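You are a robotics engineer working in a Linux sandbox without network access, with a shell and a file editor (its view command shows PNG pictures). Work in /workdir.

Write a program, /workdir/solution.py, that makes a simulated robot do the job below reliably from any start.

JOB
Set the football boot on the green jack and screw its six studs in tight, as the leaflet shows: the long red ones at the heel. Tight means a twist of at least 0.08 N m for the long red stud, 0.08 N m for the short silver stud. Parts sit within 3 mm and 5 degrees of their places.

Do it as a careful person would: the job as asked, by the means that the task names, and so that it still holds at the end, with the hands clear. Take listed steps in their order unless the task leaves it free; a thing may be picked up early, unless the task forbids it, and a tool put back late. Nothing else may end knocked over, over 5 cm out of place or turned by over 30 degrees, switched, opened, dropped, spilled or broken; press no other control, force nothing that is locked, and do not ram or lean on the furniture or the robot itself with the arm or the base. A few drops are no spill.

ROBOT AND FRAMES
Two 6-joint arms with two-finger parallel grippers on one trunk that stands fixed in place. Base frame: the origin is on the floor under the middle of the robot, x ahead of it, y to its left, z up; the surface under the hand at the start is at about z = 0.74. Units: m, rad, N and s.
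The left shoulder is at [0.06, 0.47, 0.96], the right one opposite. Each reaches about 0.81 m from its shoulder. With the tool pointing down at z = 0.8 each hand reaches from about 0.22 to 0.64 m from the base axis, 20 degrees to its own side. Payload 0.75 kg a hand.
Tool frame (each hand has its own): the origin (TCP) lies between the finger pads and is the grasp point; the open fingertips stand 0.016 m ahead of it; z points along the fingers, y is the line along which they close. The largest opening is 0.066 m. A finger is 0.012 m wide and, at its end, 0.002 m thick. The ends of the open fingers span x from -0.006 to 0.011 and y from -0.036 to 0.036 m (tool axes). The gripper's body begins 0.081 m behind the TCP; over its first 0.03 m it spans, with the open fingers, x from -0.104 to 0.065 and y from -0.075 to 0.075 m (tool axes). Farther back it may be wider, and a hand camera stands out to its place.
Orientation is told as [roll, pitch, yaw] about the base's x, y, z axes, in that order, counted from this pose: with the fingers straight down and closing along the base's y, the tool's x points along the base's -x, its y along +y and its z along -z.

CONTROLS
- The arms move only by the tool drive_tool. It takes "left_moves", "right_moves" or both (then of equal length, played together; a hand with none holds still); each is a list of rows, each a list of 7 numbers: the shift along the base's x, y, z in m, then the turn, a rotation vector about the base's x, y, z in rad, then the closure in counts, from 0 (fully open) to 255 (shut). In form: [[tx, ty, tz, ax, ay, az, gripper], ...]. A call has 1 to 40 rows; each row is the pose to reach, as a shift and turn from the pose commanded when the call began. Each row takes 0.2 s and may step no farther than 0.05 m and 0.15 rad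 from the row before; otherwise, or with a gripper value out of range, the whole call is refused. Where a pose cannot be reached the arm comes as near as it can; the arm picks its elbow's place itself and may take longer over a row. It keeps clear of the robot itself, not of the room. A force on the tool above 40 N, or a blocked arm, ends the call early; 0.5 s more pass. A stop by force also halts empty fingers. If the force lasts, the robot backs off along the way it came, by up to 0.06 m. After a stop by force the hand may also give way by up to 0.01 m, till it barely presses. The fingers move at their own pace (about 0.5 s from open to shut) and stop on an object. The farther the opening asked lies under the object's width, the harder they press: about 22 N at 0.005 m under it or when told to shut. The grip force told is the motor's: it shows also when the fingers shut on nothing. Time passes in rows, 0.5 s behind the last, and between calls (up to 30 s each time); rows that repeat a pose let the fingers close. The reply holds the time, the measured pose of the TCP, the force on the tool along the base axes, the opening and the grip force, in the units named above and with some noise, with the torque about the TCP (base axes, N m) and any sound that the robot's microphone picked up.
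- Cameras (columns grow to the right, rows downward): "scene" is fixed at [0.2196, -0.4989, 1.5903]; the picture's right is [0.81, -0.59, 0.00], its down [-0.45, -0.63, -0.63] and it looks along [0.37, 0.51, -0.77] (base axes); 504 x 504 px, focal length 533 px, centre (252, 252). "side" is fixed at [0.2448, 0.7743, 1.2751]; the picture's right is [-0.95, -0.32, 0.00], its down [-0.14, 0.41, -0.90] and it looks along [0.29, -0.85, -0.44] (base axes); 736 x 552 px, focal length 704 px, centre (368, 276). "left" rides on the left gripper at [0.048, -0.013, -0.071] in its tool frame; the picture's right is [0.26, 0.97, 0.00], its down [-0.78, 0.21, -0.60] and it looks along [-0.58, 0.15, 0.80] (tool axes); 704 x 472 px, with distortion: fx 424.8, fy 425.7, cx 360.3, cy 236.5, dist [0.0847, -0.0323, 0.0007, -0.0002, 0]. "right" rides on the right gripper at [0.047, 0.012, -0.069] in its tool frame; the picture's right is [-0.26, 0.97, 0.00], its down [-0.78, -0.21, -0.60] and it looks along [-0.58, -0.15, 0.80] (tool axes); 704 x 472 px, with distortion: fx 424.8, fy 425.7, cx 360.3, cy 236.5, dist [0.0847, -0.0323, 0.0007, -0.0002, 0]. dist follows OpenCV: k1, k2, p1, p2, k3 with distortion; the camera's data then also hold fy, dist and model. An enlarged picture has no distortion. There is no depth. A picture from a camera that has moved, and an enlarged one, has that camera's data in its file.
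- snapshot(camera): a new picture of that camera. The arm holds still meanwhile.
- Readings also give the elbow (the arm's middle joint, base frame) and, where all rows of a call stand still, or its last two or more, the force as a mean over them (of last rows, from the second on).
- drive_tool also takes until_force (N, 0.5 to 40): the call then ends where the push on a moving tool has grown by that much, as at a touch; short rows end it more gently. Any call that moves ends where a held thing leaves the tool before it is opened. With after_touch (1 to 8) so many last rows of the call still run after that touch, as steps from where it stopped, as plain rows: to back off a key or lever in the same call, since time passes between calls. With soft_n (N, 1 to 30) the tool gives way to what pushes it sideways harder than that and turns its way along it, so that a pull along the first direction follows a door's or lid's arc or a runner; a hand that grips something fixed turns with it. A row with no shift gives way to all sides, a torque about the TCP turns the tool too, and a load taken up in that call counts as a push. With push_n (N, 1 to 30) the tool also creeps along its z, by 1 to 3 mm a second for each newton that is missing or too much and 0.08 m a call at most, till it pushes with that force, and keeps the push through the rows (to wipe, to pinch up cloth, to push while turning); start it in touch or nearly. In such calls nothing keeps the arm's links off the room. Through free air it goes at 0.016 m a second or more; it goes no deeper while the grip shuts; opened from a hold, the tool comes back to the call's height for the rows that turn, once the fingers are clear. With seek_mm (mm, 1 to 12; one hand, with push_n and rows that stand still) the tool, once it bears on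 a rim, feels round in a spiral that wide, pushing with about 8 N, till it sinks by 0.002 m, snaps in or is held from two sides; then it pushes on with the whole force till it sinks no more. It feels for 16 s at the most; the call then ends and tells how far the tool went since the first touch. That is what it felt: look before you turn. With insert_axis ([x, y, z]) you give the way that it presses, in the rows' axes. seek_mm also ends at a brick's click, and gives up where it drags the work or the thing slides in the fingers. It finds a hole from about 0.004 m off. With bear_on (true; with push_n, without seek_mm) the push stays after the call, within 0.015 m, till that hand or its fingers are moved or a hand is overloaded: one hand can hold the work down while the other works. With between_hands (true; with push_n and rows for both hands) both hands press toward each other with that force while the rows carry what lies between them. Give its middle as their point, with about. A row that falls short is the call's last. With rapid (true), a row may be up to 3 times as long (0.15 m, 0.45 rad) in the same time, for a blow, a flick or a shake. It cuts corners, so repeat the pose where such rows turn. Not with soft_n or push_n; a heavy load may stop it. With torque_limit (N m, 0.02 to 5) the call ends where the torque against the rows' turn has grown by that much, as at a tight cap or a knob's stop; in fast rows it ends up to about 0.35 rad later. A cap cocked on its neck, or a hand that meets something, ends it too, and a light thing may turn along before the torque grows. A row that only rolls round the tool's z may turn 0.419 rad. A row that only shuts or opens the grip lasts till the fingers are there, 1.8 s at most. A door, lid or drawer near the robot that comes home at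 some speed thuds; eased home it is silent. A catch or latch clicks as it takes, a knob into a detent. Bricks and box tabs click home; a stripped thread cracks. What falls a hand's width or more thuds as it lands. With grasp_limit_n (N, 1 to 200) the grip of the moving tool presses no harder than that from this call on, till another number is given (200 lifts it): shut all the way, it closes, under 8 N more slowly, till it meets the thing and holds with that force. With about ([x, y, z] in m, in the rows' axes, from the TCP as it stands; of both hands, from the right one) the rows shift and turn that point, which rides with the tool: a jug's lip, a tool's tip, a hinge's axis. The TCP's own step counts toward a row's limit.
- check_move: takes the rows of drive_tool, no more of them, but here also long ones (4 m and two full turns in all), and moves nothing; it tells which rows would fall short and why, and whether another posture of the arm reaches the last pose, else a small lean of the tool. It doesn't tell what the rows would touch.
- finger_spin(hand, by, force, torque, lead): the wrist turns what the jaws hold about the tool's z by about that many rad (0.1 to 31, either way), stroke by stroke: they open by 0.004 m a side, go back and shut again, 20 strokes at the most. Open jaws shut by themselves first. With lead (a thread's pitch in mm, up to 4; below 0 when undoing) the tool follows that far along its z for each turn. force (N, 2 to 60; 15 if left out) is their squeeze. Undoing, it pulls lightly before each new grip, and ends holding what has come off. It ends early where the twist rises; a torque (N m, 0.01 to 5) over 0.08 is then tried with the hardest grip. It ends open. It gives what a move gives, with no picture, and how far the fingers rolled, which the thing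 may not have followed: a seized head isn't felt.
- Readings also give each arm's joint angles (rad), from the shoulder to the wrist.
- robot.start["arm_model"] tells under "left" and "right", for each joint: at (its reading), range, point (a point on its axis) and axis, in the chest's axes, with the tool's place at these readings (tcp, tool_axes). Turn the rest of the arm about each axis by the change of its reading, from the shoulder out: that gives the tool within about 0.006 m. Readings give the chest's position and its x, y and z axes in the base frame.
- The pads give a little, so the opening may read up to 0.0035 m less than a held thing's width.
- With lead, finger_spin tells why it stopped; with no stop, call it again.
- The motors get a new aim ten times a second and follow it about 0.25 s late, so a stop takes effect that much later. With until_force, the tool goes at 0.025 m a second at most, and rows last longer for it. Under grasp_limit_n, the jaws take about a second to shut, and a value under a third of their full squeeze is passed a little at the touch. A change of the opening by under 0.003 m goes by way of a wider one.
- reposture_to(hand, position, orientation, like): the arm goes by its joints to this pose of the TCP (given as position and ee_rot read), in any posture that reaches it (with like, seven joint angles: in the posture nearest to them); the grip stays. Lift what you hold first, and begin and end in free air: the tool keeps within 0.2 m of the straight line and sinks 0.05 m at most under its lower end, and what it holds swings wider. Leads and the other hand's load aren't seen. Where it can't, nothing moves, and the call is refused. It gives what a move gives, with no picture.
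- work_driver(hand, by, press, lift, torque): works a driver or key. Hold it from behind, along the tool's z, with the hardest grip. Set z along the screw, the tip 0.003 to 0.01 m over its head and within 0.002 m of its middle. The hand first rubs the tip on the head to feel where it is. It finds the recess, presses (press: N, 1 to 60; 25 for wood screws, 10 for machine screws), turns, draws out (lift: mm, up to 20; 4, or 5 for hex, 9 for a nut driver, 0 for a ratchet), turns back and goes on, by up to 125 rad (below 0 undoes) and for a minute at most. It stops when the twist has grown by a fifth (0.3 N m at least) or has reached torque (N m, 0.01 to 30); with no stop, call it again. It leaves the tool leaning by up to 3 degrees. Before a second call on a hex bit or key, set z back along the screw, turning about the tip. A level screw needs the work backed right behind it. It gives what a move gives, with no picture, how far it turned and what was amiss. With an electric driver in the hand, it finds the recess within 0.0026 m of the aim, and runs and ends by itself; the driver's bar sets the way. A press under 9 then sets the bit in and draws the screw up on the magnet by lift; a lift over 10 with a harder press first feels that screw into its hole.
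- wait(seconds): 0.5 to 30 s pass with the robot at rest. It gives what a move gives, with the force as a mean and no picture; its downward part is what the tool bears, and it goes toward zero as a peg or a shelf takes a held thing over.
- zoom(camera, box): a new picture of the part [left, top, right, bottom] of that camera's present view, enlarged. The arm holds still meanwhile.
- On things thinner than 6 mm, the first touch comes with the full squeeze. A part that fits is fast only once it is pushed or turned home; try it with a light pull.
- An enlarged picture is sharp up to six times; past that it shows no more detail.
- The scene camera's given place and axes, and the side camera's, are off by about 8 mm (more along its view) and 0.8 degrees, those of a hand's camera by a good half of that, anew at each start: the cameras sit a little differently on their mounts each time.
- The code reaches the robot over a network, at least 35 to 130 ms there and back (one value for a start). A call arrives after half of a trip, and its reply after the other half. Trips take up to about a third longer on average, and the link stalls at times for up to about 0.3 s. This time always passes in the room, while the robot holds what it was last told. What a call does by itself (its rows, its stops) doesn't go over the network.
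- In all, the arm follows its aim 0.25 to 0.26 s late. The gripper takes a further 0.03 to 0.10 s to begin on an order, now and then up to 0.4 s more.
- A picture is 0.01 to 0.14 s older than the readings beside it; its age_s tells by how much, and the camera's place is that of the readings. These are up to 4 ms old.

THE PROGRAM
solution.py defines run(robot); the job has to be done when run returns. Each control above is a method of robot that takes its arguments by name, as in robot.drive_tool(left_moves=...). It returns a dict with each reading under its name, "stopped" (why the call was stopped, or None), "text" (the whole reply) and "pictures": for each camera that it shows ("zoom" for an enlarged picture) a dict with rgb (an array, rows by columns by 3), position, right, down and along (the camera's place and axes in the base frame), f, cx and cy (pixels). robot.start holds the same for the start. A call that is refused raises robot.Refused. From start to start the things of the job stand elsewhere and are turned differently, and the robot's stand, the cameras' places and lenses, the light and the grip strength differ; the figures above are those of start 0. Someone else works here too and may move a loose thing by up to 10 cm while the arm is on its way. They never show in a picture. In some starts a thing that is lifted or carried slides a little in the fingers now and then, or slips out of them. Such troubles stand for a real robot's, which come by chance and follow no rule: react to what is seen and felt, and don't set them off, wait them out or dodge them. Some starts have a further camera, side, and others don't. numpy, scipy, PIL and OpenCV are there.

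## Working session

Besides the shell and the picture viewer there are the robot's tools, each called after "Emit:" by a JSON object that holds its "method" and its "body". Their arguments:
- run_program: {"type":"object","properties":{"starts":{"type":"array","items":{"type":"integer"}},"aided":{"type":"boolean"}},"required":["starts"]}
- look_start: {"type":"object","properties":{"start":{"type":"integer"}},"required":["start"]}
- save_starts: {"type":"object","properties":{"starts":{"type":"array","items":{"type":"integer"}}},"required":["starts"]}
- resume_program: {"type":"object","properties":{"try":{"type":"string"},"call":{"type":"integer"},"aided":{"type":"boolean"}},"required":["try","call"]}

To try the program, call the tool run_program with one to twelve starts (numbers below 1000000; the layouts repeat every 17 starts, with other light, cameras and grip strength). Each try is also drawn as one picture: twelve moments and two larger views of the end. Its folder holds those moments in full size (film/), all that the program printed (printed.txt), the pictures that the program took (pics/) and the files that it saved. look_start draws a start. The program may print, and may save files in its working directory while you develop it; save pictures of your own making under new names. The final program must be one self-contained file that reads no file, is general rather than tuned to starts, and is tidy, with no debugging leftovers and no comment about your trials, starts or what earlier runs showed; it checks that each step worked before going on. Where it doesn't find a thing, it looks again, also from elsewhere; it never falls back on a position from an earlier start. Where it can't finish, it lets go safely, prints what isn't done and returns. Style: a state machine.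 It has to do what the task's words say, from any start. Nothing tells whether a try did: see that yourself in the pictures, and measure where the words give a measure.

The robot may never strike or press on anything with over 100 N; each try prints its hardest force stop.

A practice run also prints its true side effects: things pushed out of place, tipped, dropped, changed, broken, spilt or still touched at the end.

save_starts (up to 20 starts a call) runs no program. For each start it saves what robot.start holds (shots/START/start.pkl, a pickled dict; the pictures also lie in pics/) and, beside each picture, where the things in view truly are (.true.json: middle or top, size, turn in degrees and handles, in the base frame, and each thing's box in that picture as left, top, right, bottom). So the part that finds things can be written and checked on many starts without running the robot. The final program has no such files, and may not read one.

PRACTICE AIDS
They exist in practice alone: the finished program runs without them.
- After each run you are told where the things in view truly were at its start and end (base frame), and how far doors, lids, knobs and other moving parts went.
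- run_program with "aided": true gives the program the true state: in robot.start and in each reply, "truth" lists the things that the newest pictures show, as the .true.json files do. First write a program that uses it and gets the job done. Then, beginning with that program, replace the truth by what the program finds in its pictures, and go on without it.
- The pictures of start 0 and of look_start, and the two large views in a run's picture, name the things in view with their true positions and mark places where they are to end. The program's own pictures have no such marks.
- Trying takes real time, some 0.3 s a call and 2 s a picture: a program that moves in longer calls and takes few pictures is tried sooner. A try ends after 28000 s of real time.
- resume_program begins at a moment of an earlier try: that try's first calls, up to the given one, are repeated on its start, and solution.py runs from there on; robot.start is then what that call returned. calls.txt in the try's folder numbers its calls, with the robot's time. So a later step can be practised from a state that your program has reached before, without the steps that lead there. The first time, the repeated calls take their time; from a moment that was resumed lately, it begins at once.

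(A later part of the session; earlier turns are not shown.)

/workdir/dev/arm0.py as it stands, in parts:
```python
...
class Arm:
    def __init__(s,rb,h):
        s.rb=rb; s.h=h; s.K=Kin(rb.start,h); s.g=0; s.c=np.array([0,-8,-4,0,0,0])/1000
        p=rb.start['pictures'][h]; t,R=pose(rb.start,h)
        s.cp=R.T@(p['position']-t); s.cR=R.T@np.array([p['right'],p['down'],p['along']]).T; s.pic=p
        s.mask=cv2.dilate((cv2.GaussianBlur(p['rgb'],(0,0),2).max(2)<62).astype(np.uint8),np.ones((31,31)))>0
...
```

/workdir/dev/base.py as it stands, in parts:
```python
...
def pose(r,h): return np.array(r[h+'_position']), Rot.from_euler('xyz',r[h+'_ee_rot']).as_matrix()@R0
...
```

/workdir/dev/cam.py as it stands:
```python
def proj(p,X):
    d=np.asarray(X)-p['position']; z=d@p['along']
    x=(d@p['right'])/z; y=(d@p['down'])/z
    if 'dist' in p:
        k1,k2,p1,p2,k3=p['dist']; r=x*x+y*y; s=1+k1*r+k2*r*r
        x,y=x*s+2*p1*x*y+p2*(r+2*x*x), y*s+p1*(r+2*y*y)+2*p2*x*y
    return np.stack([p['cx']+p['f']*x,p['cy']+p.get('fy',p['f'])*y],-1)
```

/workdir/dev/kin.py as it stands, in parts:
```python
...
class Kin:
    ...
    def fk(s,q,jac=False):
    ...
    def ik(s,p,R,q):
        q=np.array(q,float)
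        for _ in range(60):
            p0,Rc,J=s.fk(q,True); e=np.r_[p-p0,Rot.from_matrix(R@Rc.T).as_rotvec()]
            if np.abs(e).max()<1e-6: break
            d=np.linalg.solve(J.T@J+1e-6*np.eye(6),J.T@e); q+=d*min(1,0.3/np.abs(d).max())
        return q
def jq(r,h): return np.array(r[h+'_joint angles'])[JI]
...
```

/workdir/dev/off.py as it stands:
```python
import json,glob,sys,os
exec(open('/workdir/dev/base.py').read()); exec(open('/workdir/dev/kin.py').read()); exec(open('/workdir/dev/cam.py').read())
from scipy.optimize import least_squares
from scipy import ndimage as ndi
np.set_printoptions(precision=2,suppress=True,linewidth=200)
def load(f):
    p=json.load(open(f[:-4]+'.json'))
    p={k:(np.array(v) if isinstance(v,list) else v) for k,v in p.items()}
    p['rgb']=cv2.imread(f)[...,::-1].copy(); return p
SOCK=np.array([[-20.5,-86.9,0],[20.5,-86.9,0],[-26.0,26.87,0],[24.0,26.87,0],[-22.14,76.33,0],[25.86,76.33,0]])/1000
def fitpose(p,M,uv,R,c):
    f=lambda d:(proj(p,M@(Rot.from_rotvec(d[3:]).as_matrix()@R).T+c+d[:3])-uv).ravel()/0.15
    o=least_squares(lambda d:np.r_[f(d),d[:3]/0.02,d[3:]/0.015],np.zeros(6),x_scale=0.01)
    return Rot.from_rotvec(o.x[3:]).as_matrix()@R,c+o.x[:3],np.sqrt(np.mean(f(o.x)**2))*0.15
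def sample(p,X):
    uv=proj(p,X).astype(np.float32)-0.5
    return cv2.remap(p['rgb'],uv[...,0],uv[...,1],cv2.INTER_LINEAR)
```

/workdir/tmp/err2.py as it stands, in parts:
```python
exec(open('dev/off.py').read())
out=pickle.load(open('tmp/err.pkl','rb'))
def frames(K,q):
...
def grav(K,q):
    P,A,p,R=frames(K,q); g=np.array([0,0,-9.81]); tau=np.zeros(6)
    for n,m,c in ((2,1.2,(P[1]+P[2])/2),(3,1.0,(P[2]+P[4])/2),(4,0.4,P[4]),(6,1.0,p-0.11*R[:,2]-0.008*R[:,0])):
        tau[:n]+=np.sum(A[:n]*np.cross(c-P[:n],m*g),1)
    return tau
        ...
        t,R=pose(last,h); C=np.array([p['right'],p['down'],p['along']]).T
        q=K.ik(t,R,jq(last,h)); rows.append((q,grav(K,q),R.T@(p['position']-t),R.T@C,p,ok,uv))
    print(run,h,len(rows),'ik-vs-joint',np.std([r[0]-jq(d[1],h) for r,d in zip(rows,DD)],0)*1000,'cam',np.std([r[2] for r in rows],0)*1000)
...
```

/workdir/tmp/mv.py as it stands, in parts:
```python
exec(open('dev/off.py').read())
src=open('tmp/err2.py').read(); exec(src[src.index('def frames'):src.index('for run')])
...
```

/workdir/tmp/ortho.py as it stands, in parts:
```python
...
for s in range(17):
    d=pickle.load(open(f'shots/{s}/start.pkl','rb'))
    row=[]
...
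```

View /workdir/tmp/a.png

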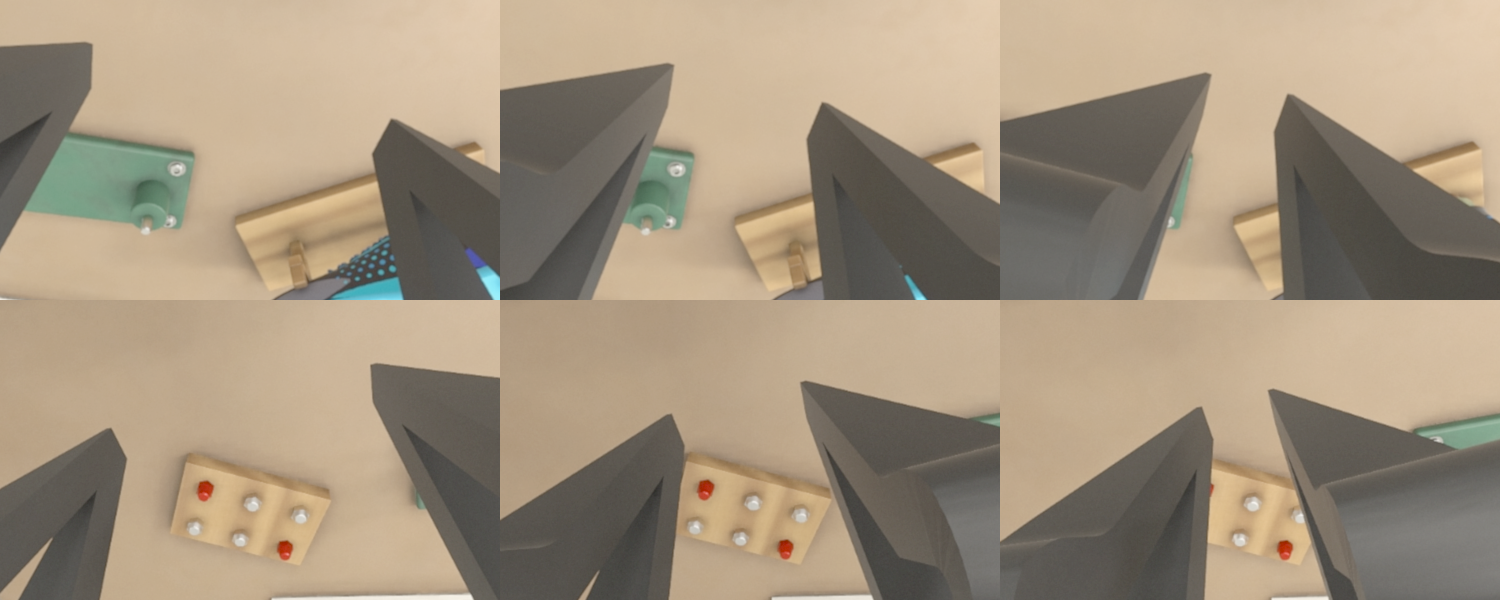

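```bash
cd /workdir; cat > tmp/fing.py <<'EOF'
exec(open('dev/off.py').read())
from scipy.sparse import lil_matrix
def edges(rgb):
    # three silhouette segments of each finger as subpixel points
    g=rgb.astype(np.float32).max(2); gs=cv2.GaussianBlur(g,(0,0),1.0)
    bg=np.median(gs[20:70,200:500]); m=ndi.binary_opening(gs<0.42*bg,iterations=2)
    sd=ndi.distance_transform_edt(~m)-ndi.distance_transform_edt(m)
    return gs,sd
def model(F,gap):
    x1,x2,zt,t,ax,ay,bx,by,y0=F; P=[];T=[]
    for sg in (-1,1):
        for a,d,ss in (([x1,t,zt],[ax,ay,-1],np.linspace(.002,.022,10)),([x1,0,zt],[-1,0,0],np.linspace(.25,.75,4)*(x1-x2)),([x2,0,zt],[bx,by,-1],np.linspace(.002,.022,10))):
            p=np.array(a)+ss[:,None]*np.array(d)+[0,gap/2+y0,0]; P.append(p*[1,sg,1]); T.append(np.tile(np.array(d)*[1,sg,1]*sg*(1 if a[1]>0 else -1),(len(ss),1)))
    return np.vstack(P),np.vstack(T)
def cam(p,cp,cR,x):
    C=Rot.from_rotvec(x[3:]).as_matrix()@cR; return dict(p,position=cp+x[:3],right=C[:,0],down=C[:,1],along=C[:,2])
def search(g,uv,n,reach):
    s=np.arange(-reach,reach+.01,0.25); Q=uv[:,None]+s[None,:,None]*n[:,None]-0.5
    v=ndi.map_coordinates(g,[Q[...,1],Q[...,0]],order=1,mode='nearest'); d=ndi.gaussian_filter1d(v,3,axis=1,order=1)
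    i=d.argmax(1); return uv+s[i][:,None]*n, d.max(1)*4
F=np.array([.004,-.004,.016,.002,.25,.25,-.25,0,0])
items=[]
for s in range(17):
    d=pickle.load(open(f'shots/{s}/start.pkl','rb'))
    for h in ('left','right'):
        K=Kin(d,h); p=d['pictures'][h]; items.append([(s,h),p,0.066,K.R.T@(p['position']-K.tcp),K.R.T@np.array([p['right'],p['down'],p['along']]).T])
NOM={}
for h in ('left','right'):
    NOM[h]=(np.mean([i[3] for i in items if i[0][1]==h],0),Rot.from_matrix(np.array([i[4] for i in items if i[0][1]==h])).mean().as_matrix())
    print(h,NOM[h][0]*1000,np.std([i[3] for i in items if i[0][1]==h],0)*1000)
for f,gap in (('003_left',.0329),('006_left',.017),('004_right',.0329),('007_right',.017)):
    items.append([(0,f[4:]),load(f'runs/004_start0/pics/{f}.png'),gap])
keys=sorted(set(i[0] for i in items)); X={k:np.zeros(6) for k in keys}; E=[edges(i[1]['rgb']) for i in items]
SG=np.r_[[.004]*3,[.006]*3]
for it,(gs,sd) in zip(items[:34],E):
    P,T=model(F,it[2])
    def f(z):
        uv=proj(cam(it[1],*NOM[it[0][1]],z*SG),P); return np.r_[ndi.map_coordinates(sd,uv.T[::-1],order=1,mode='nearest')/3,z]
    X[it[0]]=least_squares(f,np.zeros(6),diff_step=None,loss='soft_l1').x*SG
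out=pickle.load(open('tmp/err.pkl','rb')); KD=[]
for run,(st,D,Rb,c) in out.items():
    for h in ('left','right'):
        K=Kin(st,h); rows=[]
        for hh,last,p,ok,uv,x in D:
            if hh==h:
                R=Rot.from_matrix(np.array([p['right'],p['down'],p['along']]).T).as_matrix()@NOM[h][1].T
                rows.append((K.ik(p['position']-R@NOM[h][0],R,jq(last,h)),p,ok,uv))
        if len(rows)>20: KD.append(((int(run.split('start')[1]),h),K,rows,Rb,c))
FS=np.array([.003,.003,.003,.002,.2,.2,.2,.02,.001]); F0=F.copy(); Y=np.zeros((len(KD),12)); YS=np.r_[[.03]*6,[.001]*3,.001,.001,.005]
for reach in (9,4,3):
    O=[]
    for it,(gs,sd) in zip(items,E):
        P,T=model(F,it[2]); c=cam(it[1],*NOM[it[0][1]],X[it[0]]); uv=proj(c,P); t=proj(c,P+1e-4*T)-uv; t/=np.linalg.norm(t,axis=1)[:,None]; n=np.c_[t[:,1],-t[:,0]]
        q,st=search(gs,uv,n,reach); w=st>12
        side=np.sign(P[:,1]); w&=((np.arange(48)%24)<10)|(side*c['position'][1]<it[2]/2-0.003)
        O.append((q,n,w))
    nk=len(keys)
    def parts(z):
        Fz=F0+z[:9]*FS; Z=z[9:9+6*nk].reshape(-1,6); r=[]
        for it,(q,n,w) in zip(items,O):
            r.append(((proj(cam(it[1],*NOM[it[0][1]],Z[keys.index(it[0])]*SG),model(Fz,it[2])[0])-q)*n).sum(1)*w/0.25)
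        for (k,K,rows,Rb,c),y in zip(KD,z[9+6*nk:].reshape(-1,12)*YS):
            S=SOCK@(Rot.from_rotvec(y[9:]).as_matrix()@Rb).T+c+y[6:9]; rr=[]
            for q,p,ok,uv in rows:
                t,R=K.fk(q+y[:6]); rr.append((proj(cam(p,*NOM[k[1]],Z[keys.index(k)]*SG),(S[ok]-t)@R)-uv[ok]).ravel()/0.4)
            r.append(np.concatenate(rr))
        return r
    z=np.r_[(F-F0)/FS,np.concatenate([X[k]/SG for k in keys]),Y.ravel()]
    r=parts(z); Sp=lil_matrix((sum(map(len,r))+len(z),len(z))); a=0
    for i,(k,rr) in enumerate(zip([i[0] for i in items]+[d[0] for d in KD],r)):
        j=9+6*keys.index(k); Sp[a:a+len(rr),:9]=1; Sp[a:a+len(rr),j:j+6]=1
        if i>=len(items): j=9+6*nk+12*(i-len(items)); Sp[a:a+len(rr),j:j+12]=1
        a+=len(rr)
    for j in range(len(z)): Sp[a+j,j]=1
    from scipy.optimize._numdiff import approx_derivative
    fun=lambda z:np.concatenate(parts(z)+[z])
    o=least_squares(fun,z,jac=lambda z:approx_derivative(fun,z,method='2-point',sparsity=Sp).toarray(),loss='cauchy',f_scale=3,max_nfev=15); z=o.x
    F=F0+z[:9]*FS; X={k:z[9+6*i:15+6*i]*SG for i,k in enumerate(keys)}; Y=z[9+6*nk:].reshape(-1,12)
    r=parts(z); print(F*1000,'med',np.median(np.abs(np.concatenate(r[:38])))*.25,'used',np.mean([w.mean() for q,n,w in O]),[round(np.std(x)*.4,2) for x in r[38:]],[round(np.std(x)*.25,2) for x in r[34:38]])
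A=np.array(list(X.values()))*1000; print(A.mean(0),A.std(0)); print(Y*YS*1000)
for h in NOM: print(h,np.round(NOM[h][0],5).tolist(),np.round(Rot.from_matrix(NOM[h][1]).as_rotvec(),5).tolist(), np.std([X[k][:3]@NOM[h][1] for k in keys if k[1]==h],0)*1000)
EOF
python3 tmp/fing.py
```

```text
left [ 48.23 -12.76 -70.21] [0.62 0.72 0.2 ]
right [ 47.86  12.82 -70.03] [0.69 0.52 0.52]
[   4.41   -5.51   15.96    1.84  226.92  343.07 -219.62   13.24    0.04] med 0.19055910385701247 used 0.9259868421052632 [np.float64(2.96), np.float64(3.16), np.float64(6.51)] [np.float64(0.65), np.float64(0.73), np.float64(1.38), np.float64(0.85)]
[   7.99   -1.93   16.19    1.96  208.17  405.35 -315.44   72.39    0.02] med 0.085928212017546 used 0.9155701754385966 [np.float64(0.41), np.float64(0.51), np.float64(0.45)] [np.float64(0.2), np.float64(0.2), np.float64(0.43), np.float64(0.22)]
[   8.26   -1.63   16.9     2.1   206.79  417.3  -342.05   89.53    0.  ] med 0.05959636634599004 used 0.905701754385965 [np.float64(0.22), np.float64(0.28), np.float64(0.29)] [np.float64(0.17), np.float64(0.16), np.float64(0.32), np.float64(0.18)]
[-0.32 -0.55  0.36  0.78  1.38 -0.01] [4.11 2.43 5.98 3.39 5.5  4.64]
[[ -2.62  -6.     1.45   5.36  19.19 -36.38  -3.65   0.37   0.53   2.74  -3.19   5.51]
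 [ -1.86  -3.51   3.39   0.99  30.36  -7.6   -5.47   1.1   -0.28   0.21  -1.52   1.5 ]
 [ 18.03  -2.84   0.32 -39.78 -29.63  23.77   5.9   -0.46   1.39  -1.55  -2.68  -4.5 ]]
left [0.04823, -0.01276, -0.07021] [-0.54403, -0.41814, 1.26401] [1.97 2.62 5.65]
right [0.04786, 0.01282, -0.07003] [-0.44838, -0.5819, 1.75895] [2.38 4.92 6.65]
```

```bash
cd /workdir; sed -i 's/YS=np.r_\[\[.03\]\*6,\[.001\]\*3,.001,.001,.005\]/YS=np.r_[[.03]*6,[.006]*3,.003,.003,.005]/; s/FS=np.array(\[.003,.003,.003,.002,.2,.2,.2,.02,.001\])/FS=np.array([.01,.01,.01,.002,.2,.2,.2,.1,.001])/; s/^F=np.array.*/F=np.array([.008,-.002,.016,.002,.21,.41,-.34,.09,0])/' tmp/fing.py; cat >> tmp/fing.py <<'EOF'
for run,(st,D,Rb,c) in out.items():
    for h in ('left','right'):
        v=[np.r_[pose(l,h)[1].T@(p['position']-pose(l,h)[0]),Rot.from_matrix(pose(l,h)[1].T@np.array([p['right'],p['down'],p['along']]).T@NOM[h][1].T).as_rotvec(),pose(l,h)[0]-Kin(st,h).fk(jq(l,h))[0]] for hh,l,p,*_ in D if hh==h]
        if len(v)>5: print(h,np.mean(v,0)*1000,np.std(v,0)*1000)
EOF
python3 tmp/fing.py | sed 's/np.float64//g'
```

```text
left [ 48.23 -12.76 -70.21] [0.62 0.72 0.2 ]
right [ 47.86  12.82 -70.03] [0.69 0.52 0.52]
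[   7.77   -2.11   17.      2.12  204.16  428.37 -343.53   90.84   -0.02] med 0.11781142650781554 used 0.923245614035088 [(1.89), (5.07), (6.26)] [(0.21), (0.21), (0.49), (0.38)]
[   8.18   -1.71   16.96    2.11  203.95  428.23 -342.87   90.45   -0.01] med 0.08555265702304866 used 0.9226973684210528 [(0.48), (0.43), (2.02)] [(0.18), (0.2), (0.35), (0.24)]
[   8.3    -1.56   16.86    2.18  207.18  417.44 -345.07   91.59   -0.01] med 0.06394979620356459 used 0.9205043859649124 [(0.21), (0.28), (0.27)] [(0.18), (0.18), (0.29), (0.22)]
[-0.68 -0.8   0.04  0.85  1.01  0.19] [3.86 1.83 5.46 3.49 5.41 4.69]
[[  1.79  -7.15   1.12   5.34  19.71 -36.64  -4.64  -1.47   1.15   2.57  -5.7    1.21]
 [ -1.14  -4.97   3.44   0.88  30.69  -7.43  -5.67   0.85   0.41  -0.49  -3.57   0.92]
 [ 14.16  -8.47   0.31 -39.81 -28.69  23.77   7.25   0.85   4.11  -5.62  -8.08  -1.12]]
left [0.04823, -0.01276, -0.07021] [-0.54403, -0.41814, 1.26401] [1.97 2.64 5.64]
right [0.04786, 0.01282, -0.07003] [-0.44838, -0.5819, 1.75895] [1.85 2.33 6.67]
left [ 48.76 -12.04 -70.62  -1.29  -0.09  -0.86  -0.06   0.08   0.02] [0.36 0.39 0.3  1.03 0.84 0.61 0.17 0.27 0.28]
left [ 47.87 -12.33 -70.21   0.09  -1.14   0.53   0.05   0.02  -0.03] [0.56 0.26 0.18 1.25 1.17 0.66 0.26 0.26 0.37]
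right [ 48.67  12.34 -70.3    1.43  -1.58   0.15   0.07   0.18   0.01] [0.14 0.15 0.2  0.68 0.68 0.58 0.37 0.31 0.42]
left [ 48.04 -12.15 -70.31  -0.28  -0.36   1.06   0.03  -0.11   0.03] [0.37 0.24 0.22 0.64 0.66 0.57 0.19 0.26 0.41]
```

```bash
cd /workdir
cat > tmp/jack.py <<'EOF'
exec(open('dev/off.py').read())
def unit(v): return v/np.linalg.norm(v,axis=-1,keepdims=True)
def model(G,eye):
    W,L,H,r,bx,by,br,py,pr,ph,px=G; P=[];T=[];D=[];K=[]; Z=np.array([0,0,1.])
    for out,half,ln,n in (([1,0,0],W,L,12),([-1,0,0],W,L,12),([0,1,0],L,W,6),([0,-1,0],L,W,6)):
        out=np.array(out,float); t=np.cross(Z,out); c=out*(half-r)+Z*(H-r)
        if (eye-c)@out>r: c=out*(half-r)+Z*r
        d=unit(np.cross(t,eye-c)); d*=np.sign(d@out)
        for s in np.linspace(-ln+.008,ln-.008,n): P.append(c+r*d+s*t);T.append(t);D.append(d);K.append(0)
    for sx in (1,-1):
        for sy in (1,-1):
            c=np.array([sx*bx,sy*by,H]); e=unit(eye-c)
            for a in np.arange(12)*np.pi/6:
                o=np.array([np.cos(a),np.sin(a),0]); P.append(c+br*o+Z*0.001*(o@e<0));T.append(np.cross(Z,o));D.append(-o*(o@e>-0.35));K.append(1)
    c=np.array([px,py,ph]); o=unit(np.cross(Z,eye-c))
    for sg in (1,-1):
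        for dz in (.004,.007,.01,.013): P.append(c+sg*pr*o-dz*Z);T.append(Z);D.append(-sg*o*(unit(eye-c)[2]<0.93));K.append(2)
    u=unit(np.cross(eye-c,o)); b=np.cross(Z,o)
    for k in range(3): P.append(c+b*(pr-.002)-.002*Z+.002*u+(k-1)*.0005*o);T.append(o);D.append(-u);K.append(3)
    return np.array(P),np.array(T),np.array(D),np.array(K)
def search(g,p,P,T,D,reach):
    uv=proj(p,P); t=unit(proj(p,P+1e-4*T)-uv); n=np.c_[t[:,1],-t[:,0]]; n*=np.sign(((proj(p,P+1e-4*D)-uv)*n).sum(1))[:,None]
    s=np.arange(-reach,reach+.01,0.25); Q=uv[:,None]+s[None,:,None]*n[:,None]-0.5
    v=ndi.map_coordinates(g,[Q[...,1],Q[...,0]],order=1,mode='nearest'); d=-ndi.gaussian_filter1d(v,3,axis=1,order=1)
    i=d.argmax(1); return uv+s[i][:,None]*n, n, d.max(1)*4
G0=np.array([.045,.115,.012,.002,.032,.101,.008,-.084,.005,.068,0]); G=G0.copy(); GS=np.array([.002,.0001,.002,.001,.002,.002,.002,.002,.002,.004,.001])
V=[]
for s,k in ((1,7),(13,7),(15,7),(3,4),(3,7),(5,4),(5,7),(7,4),(7,7),(0,0)):
    p=load(f'runs/006_start{s}/pics/00{k}_zoom.png' if k else 'runs/003_start1/pics/002_zoom.png'); a=cv2.GaussianBlur(p['rgb'].astype(np.float32),(0,0),0.8); g=a[...,1]-1.15*a[...,0]
    m=ndi.binary_fill_holes(ndi.binary_closing((g>5)&(a[...,1]>a[...,2]),iterations=5)); lab,n=ndi.label(m); m=lab==np.argmax(np.bincount(lab.ravel())[1:])+1
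    sd=ndi.distance_transform_edt(~m)-ndi.distance_transform_edt(m); R=np.diag([-1.,-1,1]); c=np.array([.57,-.02,.74]); P=model(G,(p['position']-c)@R)[0][:36]
    best=min((least_squares(lambda d:ndi.map_coordinates(sd,proj(p,P@(Rot.from_euler('z',d[2]).as_matrix()@R).T+c+[d[0],d[1],0]).T[::-1],order=1,mode='nearest'),[dx,dy,0],loss='cauchy',f_scale=4,x_scale=.01) for dx in(-.02,.02) for dy in (-.02,.02)),key=lambda o:o.cost).x
    V.append([p,g,Rot.from_euler('z',best[2]).as_matrix()@R,c+[best[0],best[1],0]])
X=np.zeros((len(V),6))
def W(v,x): return Rot.from_rotvec(x[3:]).as_matrix()@v[2],v[3]+x[:3]
for reach in (8,6,4,3):
    O=[]
    for v,x in zip(V,X):
        R,c=W(v,x); eye=(v[0]['position']-c)@R; P,T,D,K=model(G,eye); q,n,st=search(v[1],v[0],P@R.T+c,T@R.T,D@R.T,reach); O.append((q,n,st>3,eye))
    def f(z):
        r=[]
        for v,x,(q,n,w,eye) in zip(V,z[11:].reshape(-1,6)*0.015,O):
            R,c=W(v,x); r.append(((proj(v[0],model(G0+z[:11]*GS,eye)[0]@R.T+c)-q)*n).sum(1)*w/0.3)
        return np.concatenate(r+[z])
    o=least_squares(f,np.r_[(G-G0)/GS,X.ravel()/.015],loss='cauchy',f_scale=reach,max_nfev=8); G=G0+o.x[:11]*GS; X=o.x[11:].reshape(-1,6)*.015
    r=o.fun[:len(V)*len(K)].reshape(len(V),-1)*.3
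    print(G*1000,[(float(np.median(abs(r[:,K==k][r[:,K==k]!=0])).round(2)),int((r[:,K==k]!=0).sum())) for k in range(4)])
print('z',np.mean([W(v,x)[1][2] for v,x in zip(V,X)]))
ims=[]
for i,ax in ((9,0),(7,1)):
    R,c=W(V[i],X[i]); A,Z=np.meshgrid(np.arange(-130,130,.3) if ax==0 else np.arange(-70,70,.3),np.arange(150,-5,-.3))
    o=sample(V[i][0],np.stack([A*0,A,Z] if ax==0 else [A,A*0+76,Z],-1)/1000@R.T+c); o[(abs((A+10)%20-10)<0.15)|(abs((Z+10)%20-10)<0.15)]=255; ims.append(o)
p=load('runs/006_start7/pics/005_zoom.png'); print(p['f'],p['along'],(np.array([0.54,-.266,.767])-p['position'])@p['along'])
ims.append(cv2.resize(p['rgb'][130:310,110:370],(747,517),interpolation=cv2.INTER_CUBIC)[:,:500])
cv2.imwrite('tmp/a.png',np.hstack(ims)[...,::-1])
EOF
python3 tmp/jack.py
```

```text
[ 44.55 115.    12.59   1.99  32.07 100.35   7.99 -83.53   4.24  67.14   0.03] [(0.49, 350), (0.48, 375), (1.18, 38), (0.72, 21)]
[ 44.71 115.    15.61   4.5   32.09 100.3    8.08 -82.69   4.3   68.66  -0.01] [(0.18, 345), (0.23, 377), (0.47, 45), (0.14, 21)]
[ 44.77 115.    15.56   4.48  32.11 100.29   8.1  -82.5    4.38  68.32  -0.01] [(0.17, 345), (0.22, 377), (0.33, 44), (0.12, 21)]
[ 44.82 115.    15.59   4.61  32.11 100.26   8.11 -82.44   4.37  68.36   0.01] [(0.19, 343), (0.23, 373), (0.27, 43), (0.06, 21)]
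z 0.736486387236815
3412.4 [ 0.28 -0.94 -0.17] 1.17573707
```

View /workdir/tmp/a.png

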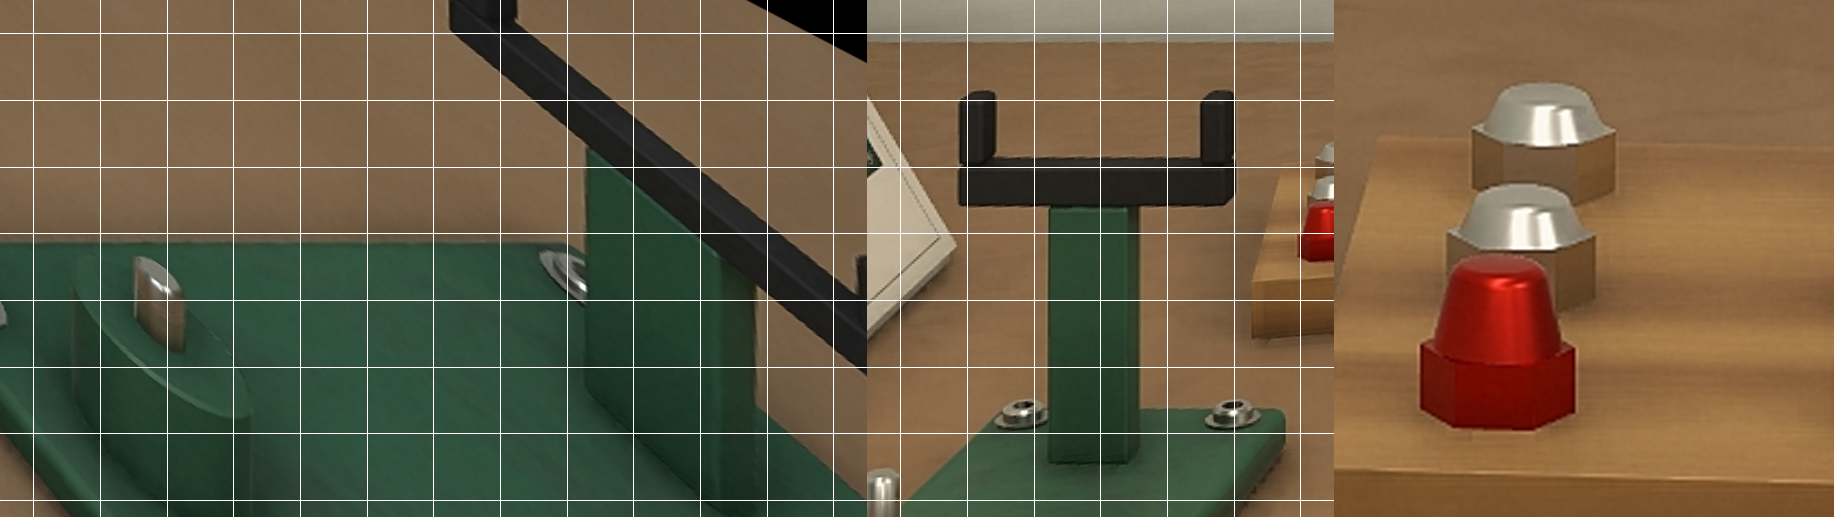

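Emit:
{"method": "save_starts", "body": {"starts": [22,39,17,18,19,20,21,23,24,25,26,27,28,29,30,31,32,33,1005,500005]}}

```text
shots/22: start.pkl, pics/000_scene.true.json, pics/000_right.true.json, pics/000_left.true.json, pics/000_side.true.json
shots/39: start.pkl, pics/000_scene.true.json, pics/000_right.true.json, pics/000_left.true.json, pics/000_side.true.json
shots/17: start.pkl, pics/000_scene.true.json, pics/000_right.true.json, pics/000_left.true.json, pics/000_side.true.json
shots/18: start.pkl, pics/000_scene.true.json, pics/000_right.true.json, pics/000_left.true.json, pics/000_side.true.json
shots/19: start.pkl, pics/000_scene.true.json, pics/000_right.true.json, pics/000_left.true.json, pics/000_side.true.json
shots/20: start.pkl, pics/000_scene.true.json, pics/000_right.true.json, pics/000_left.true.json, pics/000_side.true.json
shots/21: start.pkl, pics/000_scene.true.json, pics/000_right.true.json, pics/000_left.true.json, pics/000_side.true.json
shots/23: start.pkl, pics/000_scene.true.json, pics/000_right.true.json, pics/000_left.true.json, pics/000_side.true.json
shots/24: start.pkl, pics/000_scene.true.json, pics/000_right.true.json, pics/000_left.true.json, pics/000_side.true.json
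shots/25: start.pkl, pics/000_scene.true.json, pics/000_right.true.json, pics/000_left.true.json, pics/000_side.true.json
shots/26: start.pkl, pics/000_scene.true.json, pics/000_right.true.json, pics/000_left.true.json, pics/000_side.true.json
shots/27: start.pkl, pics/000_scene.true.json, pics/000_right.true.json, pics/000_left.true.json, pics/000_side.true.json
shots/28: start.pkl, pics/000_scene.true.json, pics/000_right.true.json, pics/000_left.true.json, pics/000_side.true.json
shots/29: start.pkl, pics/000_scene.true.json, pics/000_right.true.json, pics/000_left.true.json, pics/000_side.true.json
shots/30: start.pkl, pics/000_scene.true.json, pics/000_right.true.json, pics/000_left.true.json, pics/000_side.true.json
shots/31: start.pkl, pics/000_scene.true.json, pics/000_right.true.json, pics/000_left.true.json, pics/000_side.true.json
shots/32: start.pkl, pics/000_scene.true.json, pics/000_right.true.json, pics/000_left.true.json, pics/000_side.true.json
shots/33: start.pkl, pics/000_scene.true.json, pics/000_right.true.json, pics/000_left.true.json, pics/000_side.true.json
shots/1005: start.pkl, pics/000_scene.true.json, pics/000_right.true.json, pics/000_left.true.json, pics/000_side.true.json
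shots/500005: start.pkl, pics/000_scene.true.json, pics/000_right.true.json, pics/000_left.true.json, pics/000_side.true.json
```

```bash
cd /workdir
cat > tmp/g.py <<'EOF'
exec(open('dev/off.py').read())
T=lambda s:json.load(open(f'shots/{s}/pics/000_scene.true.json'))['things'][0]
print([(s,T(s)['centre']==T(s%17)['centre'],os.path.exists(f'shots/{s}/pics/000_side.png')) for s in [22, 39, 17, 18, 19, 20, 21, 23, 24, 25, 26, 27, 28, 29, 30, 31, 32, 33, 1005, 500005] if not (T(s)['centre']==T(s%17)['centre'] and os.path.exists(f'shots/{s}/pics/000_side.png'))])
sh=np.array([.06,.47,.96])
for s in range(17):
    t=T(s); J=np.array([.605,.02,.901] if s==5 else [.56,-.02,.901]); out=''
    for al in (0,8,15,22):
        best=[]
        for th in range(10,41,5):
            a,b=np.radians([al,th]); u=np.array([np.sin(a)*np.cos(b),-np.sin(b),np.cos(a)*np.cos(b)]); w=np.array([-.002,-.024,-.012])+.2*u
            R=Rot.from_euler('z',t['yaw'],degrees=True).as_matrix()
            r1=np.linalg.norm(R@w+[*t['centre'][:2],.895]-sh); r2=np.linalg.norm(w*[-1,-1,1]+J+[0,0,.022]-sh); best.append((max(r1,r2),th,r1,r2))
        b=min(best); out+=f' | a{al} th{b[1]} {b[2]:.3f} {b[3]:.3f}'
    if s in (0,1,2,5,7,9,13,15,16): print(s,out)
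EOF
python3 tmp/g.py
```

```text
[(28, False, True)]
0  | a0 th40 0.438 0.614 | a8 th40 0.422 0.596 | a15 th40 0.409 0.581 | a22 th40 0.396 0.566
1  | a0 th40 0.611 0.614 | a8 th40 0.590 0.596 | a15 th40 0.572 0.581 | a22 th40 0.554 0.566
2  | a0 th40 0.457 0.614 | a8 th40 0.435 0.596 | a15 th40 0.417 0.581 | a22 th40 0.398 0.566
5  | a0 th40 0.508 0.631 | a8 th40 0.487 0.613 | a15 th40 0.469 0.596 | a22 th40 0.451 0.580
7  | a0 th40 0.529 0.614 | a8 th40 0.509 0.596 | a15 th40 0.491 0.581 | a22 th40 0.474 0.566
9  | a0 th40 0.513 0.614 | a8 th40 0.491 0.596 | a15 th40 0.473 0.581 | a22 th40 0.454 0.566
13  | a0 th40 0.525 0.614 | a8 th40 0.504 0.596 | a15 th40 0.486 0.581 | a22 th40 0.468 0.566
15  | a0 th40 0.578 0.614 | a8 th40 0.556 0.596 | a15 th40 0.538 0.581 | a22 th40 0.519 0.566
16  | a0 th40 0.539 0.614 | a8 th40 0.519 0.596 | a15 th40 0.503 0.581 | a22 th40 0.486 0.566
```

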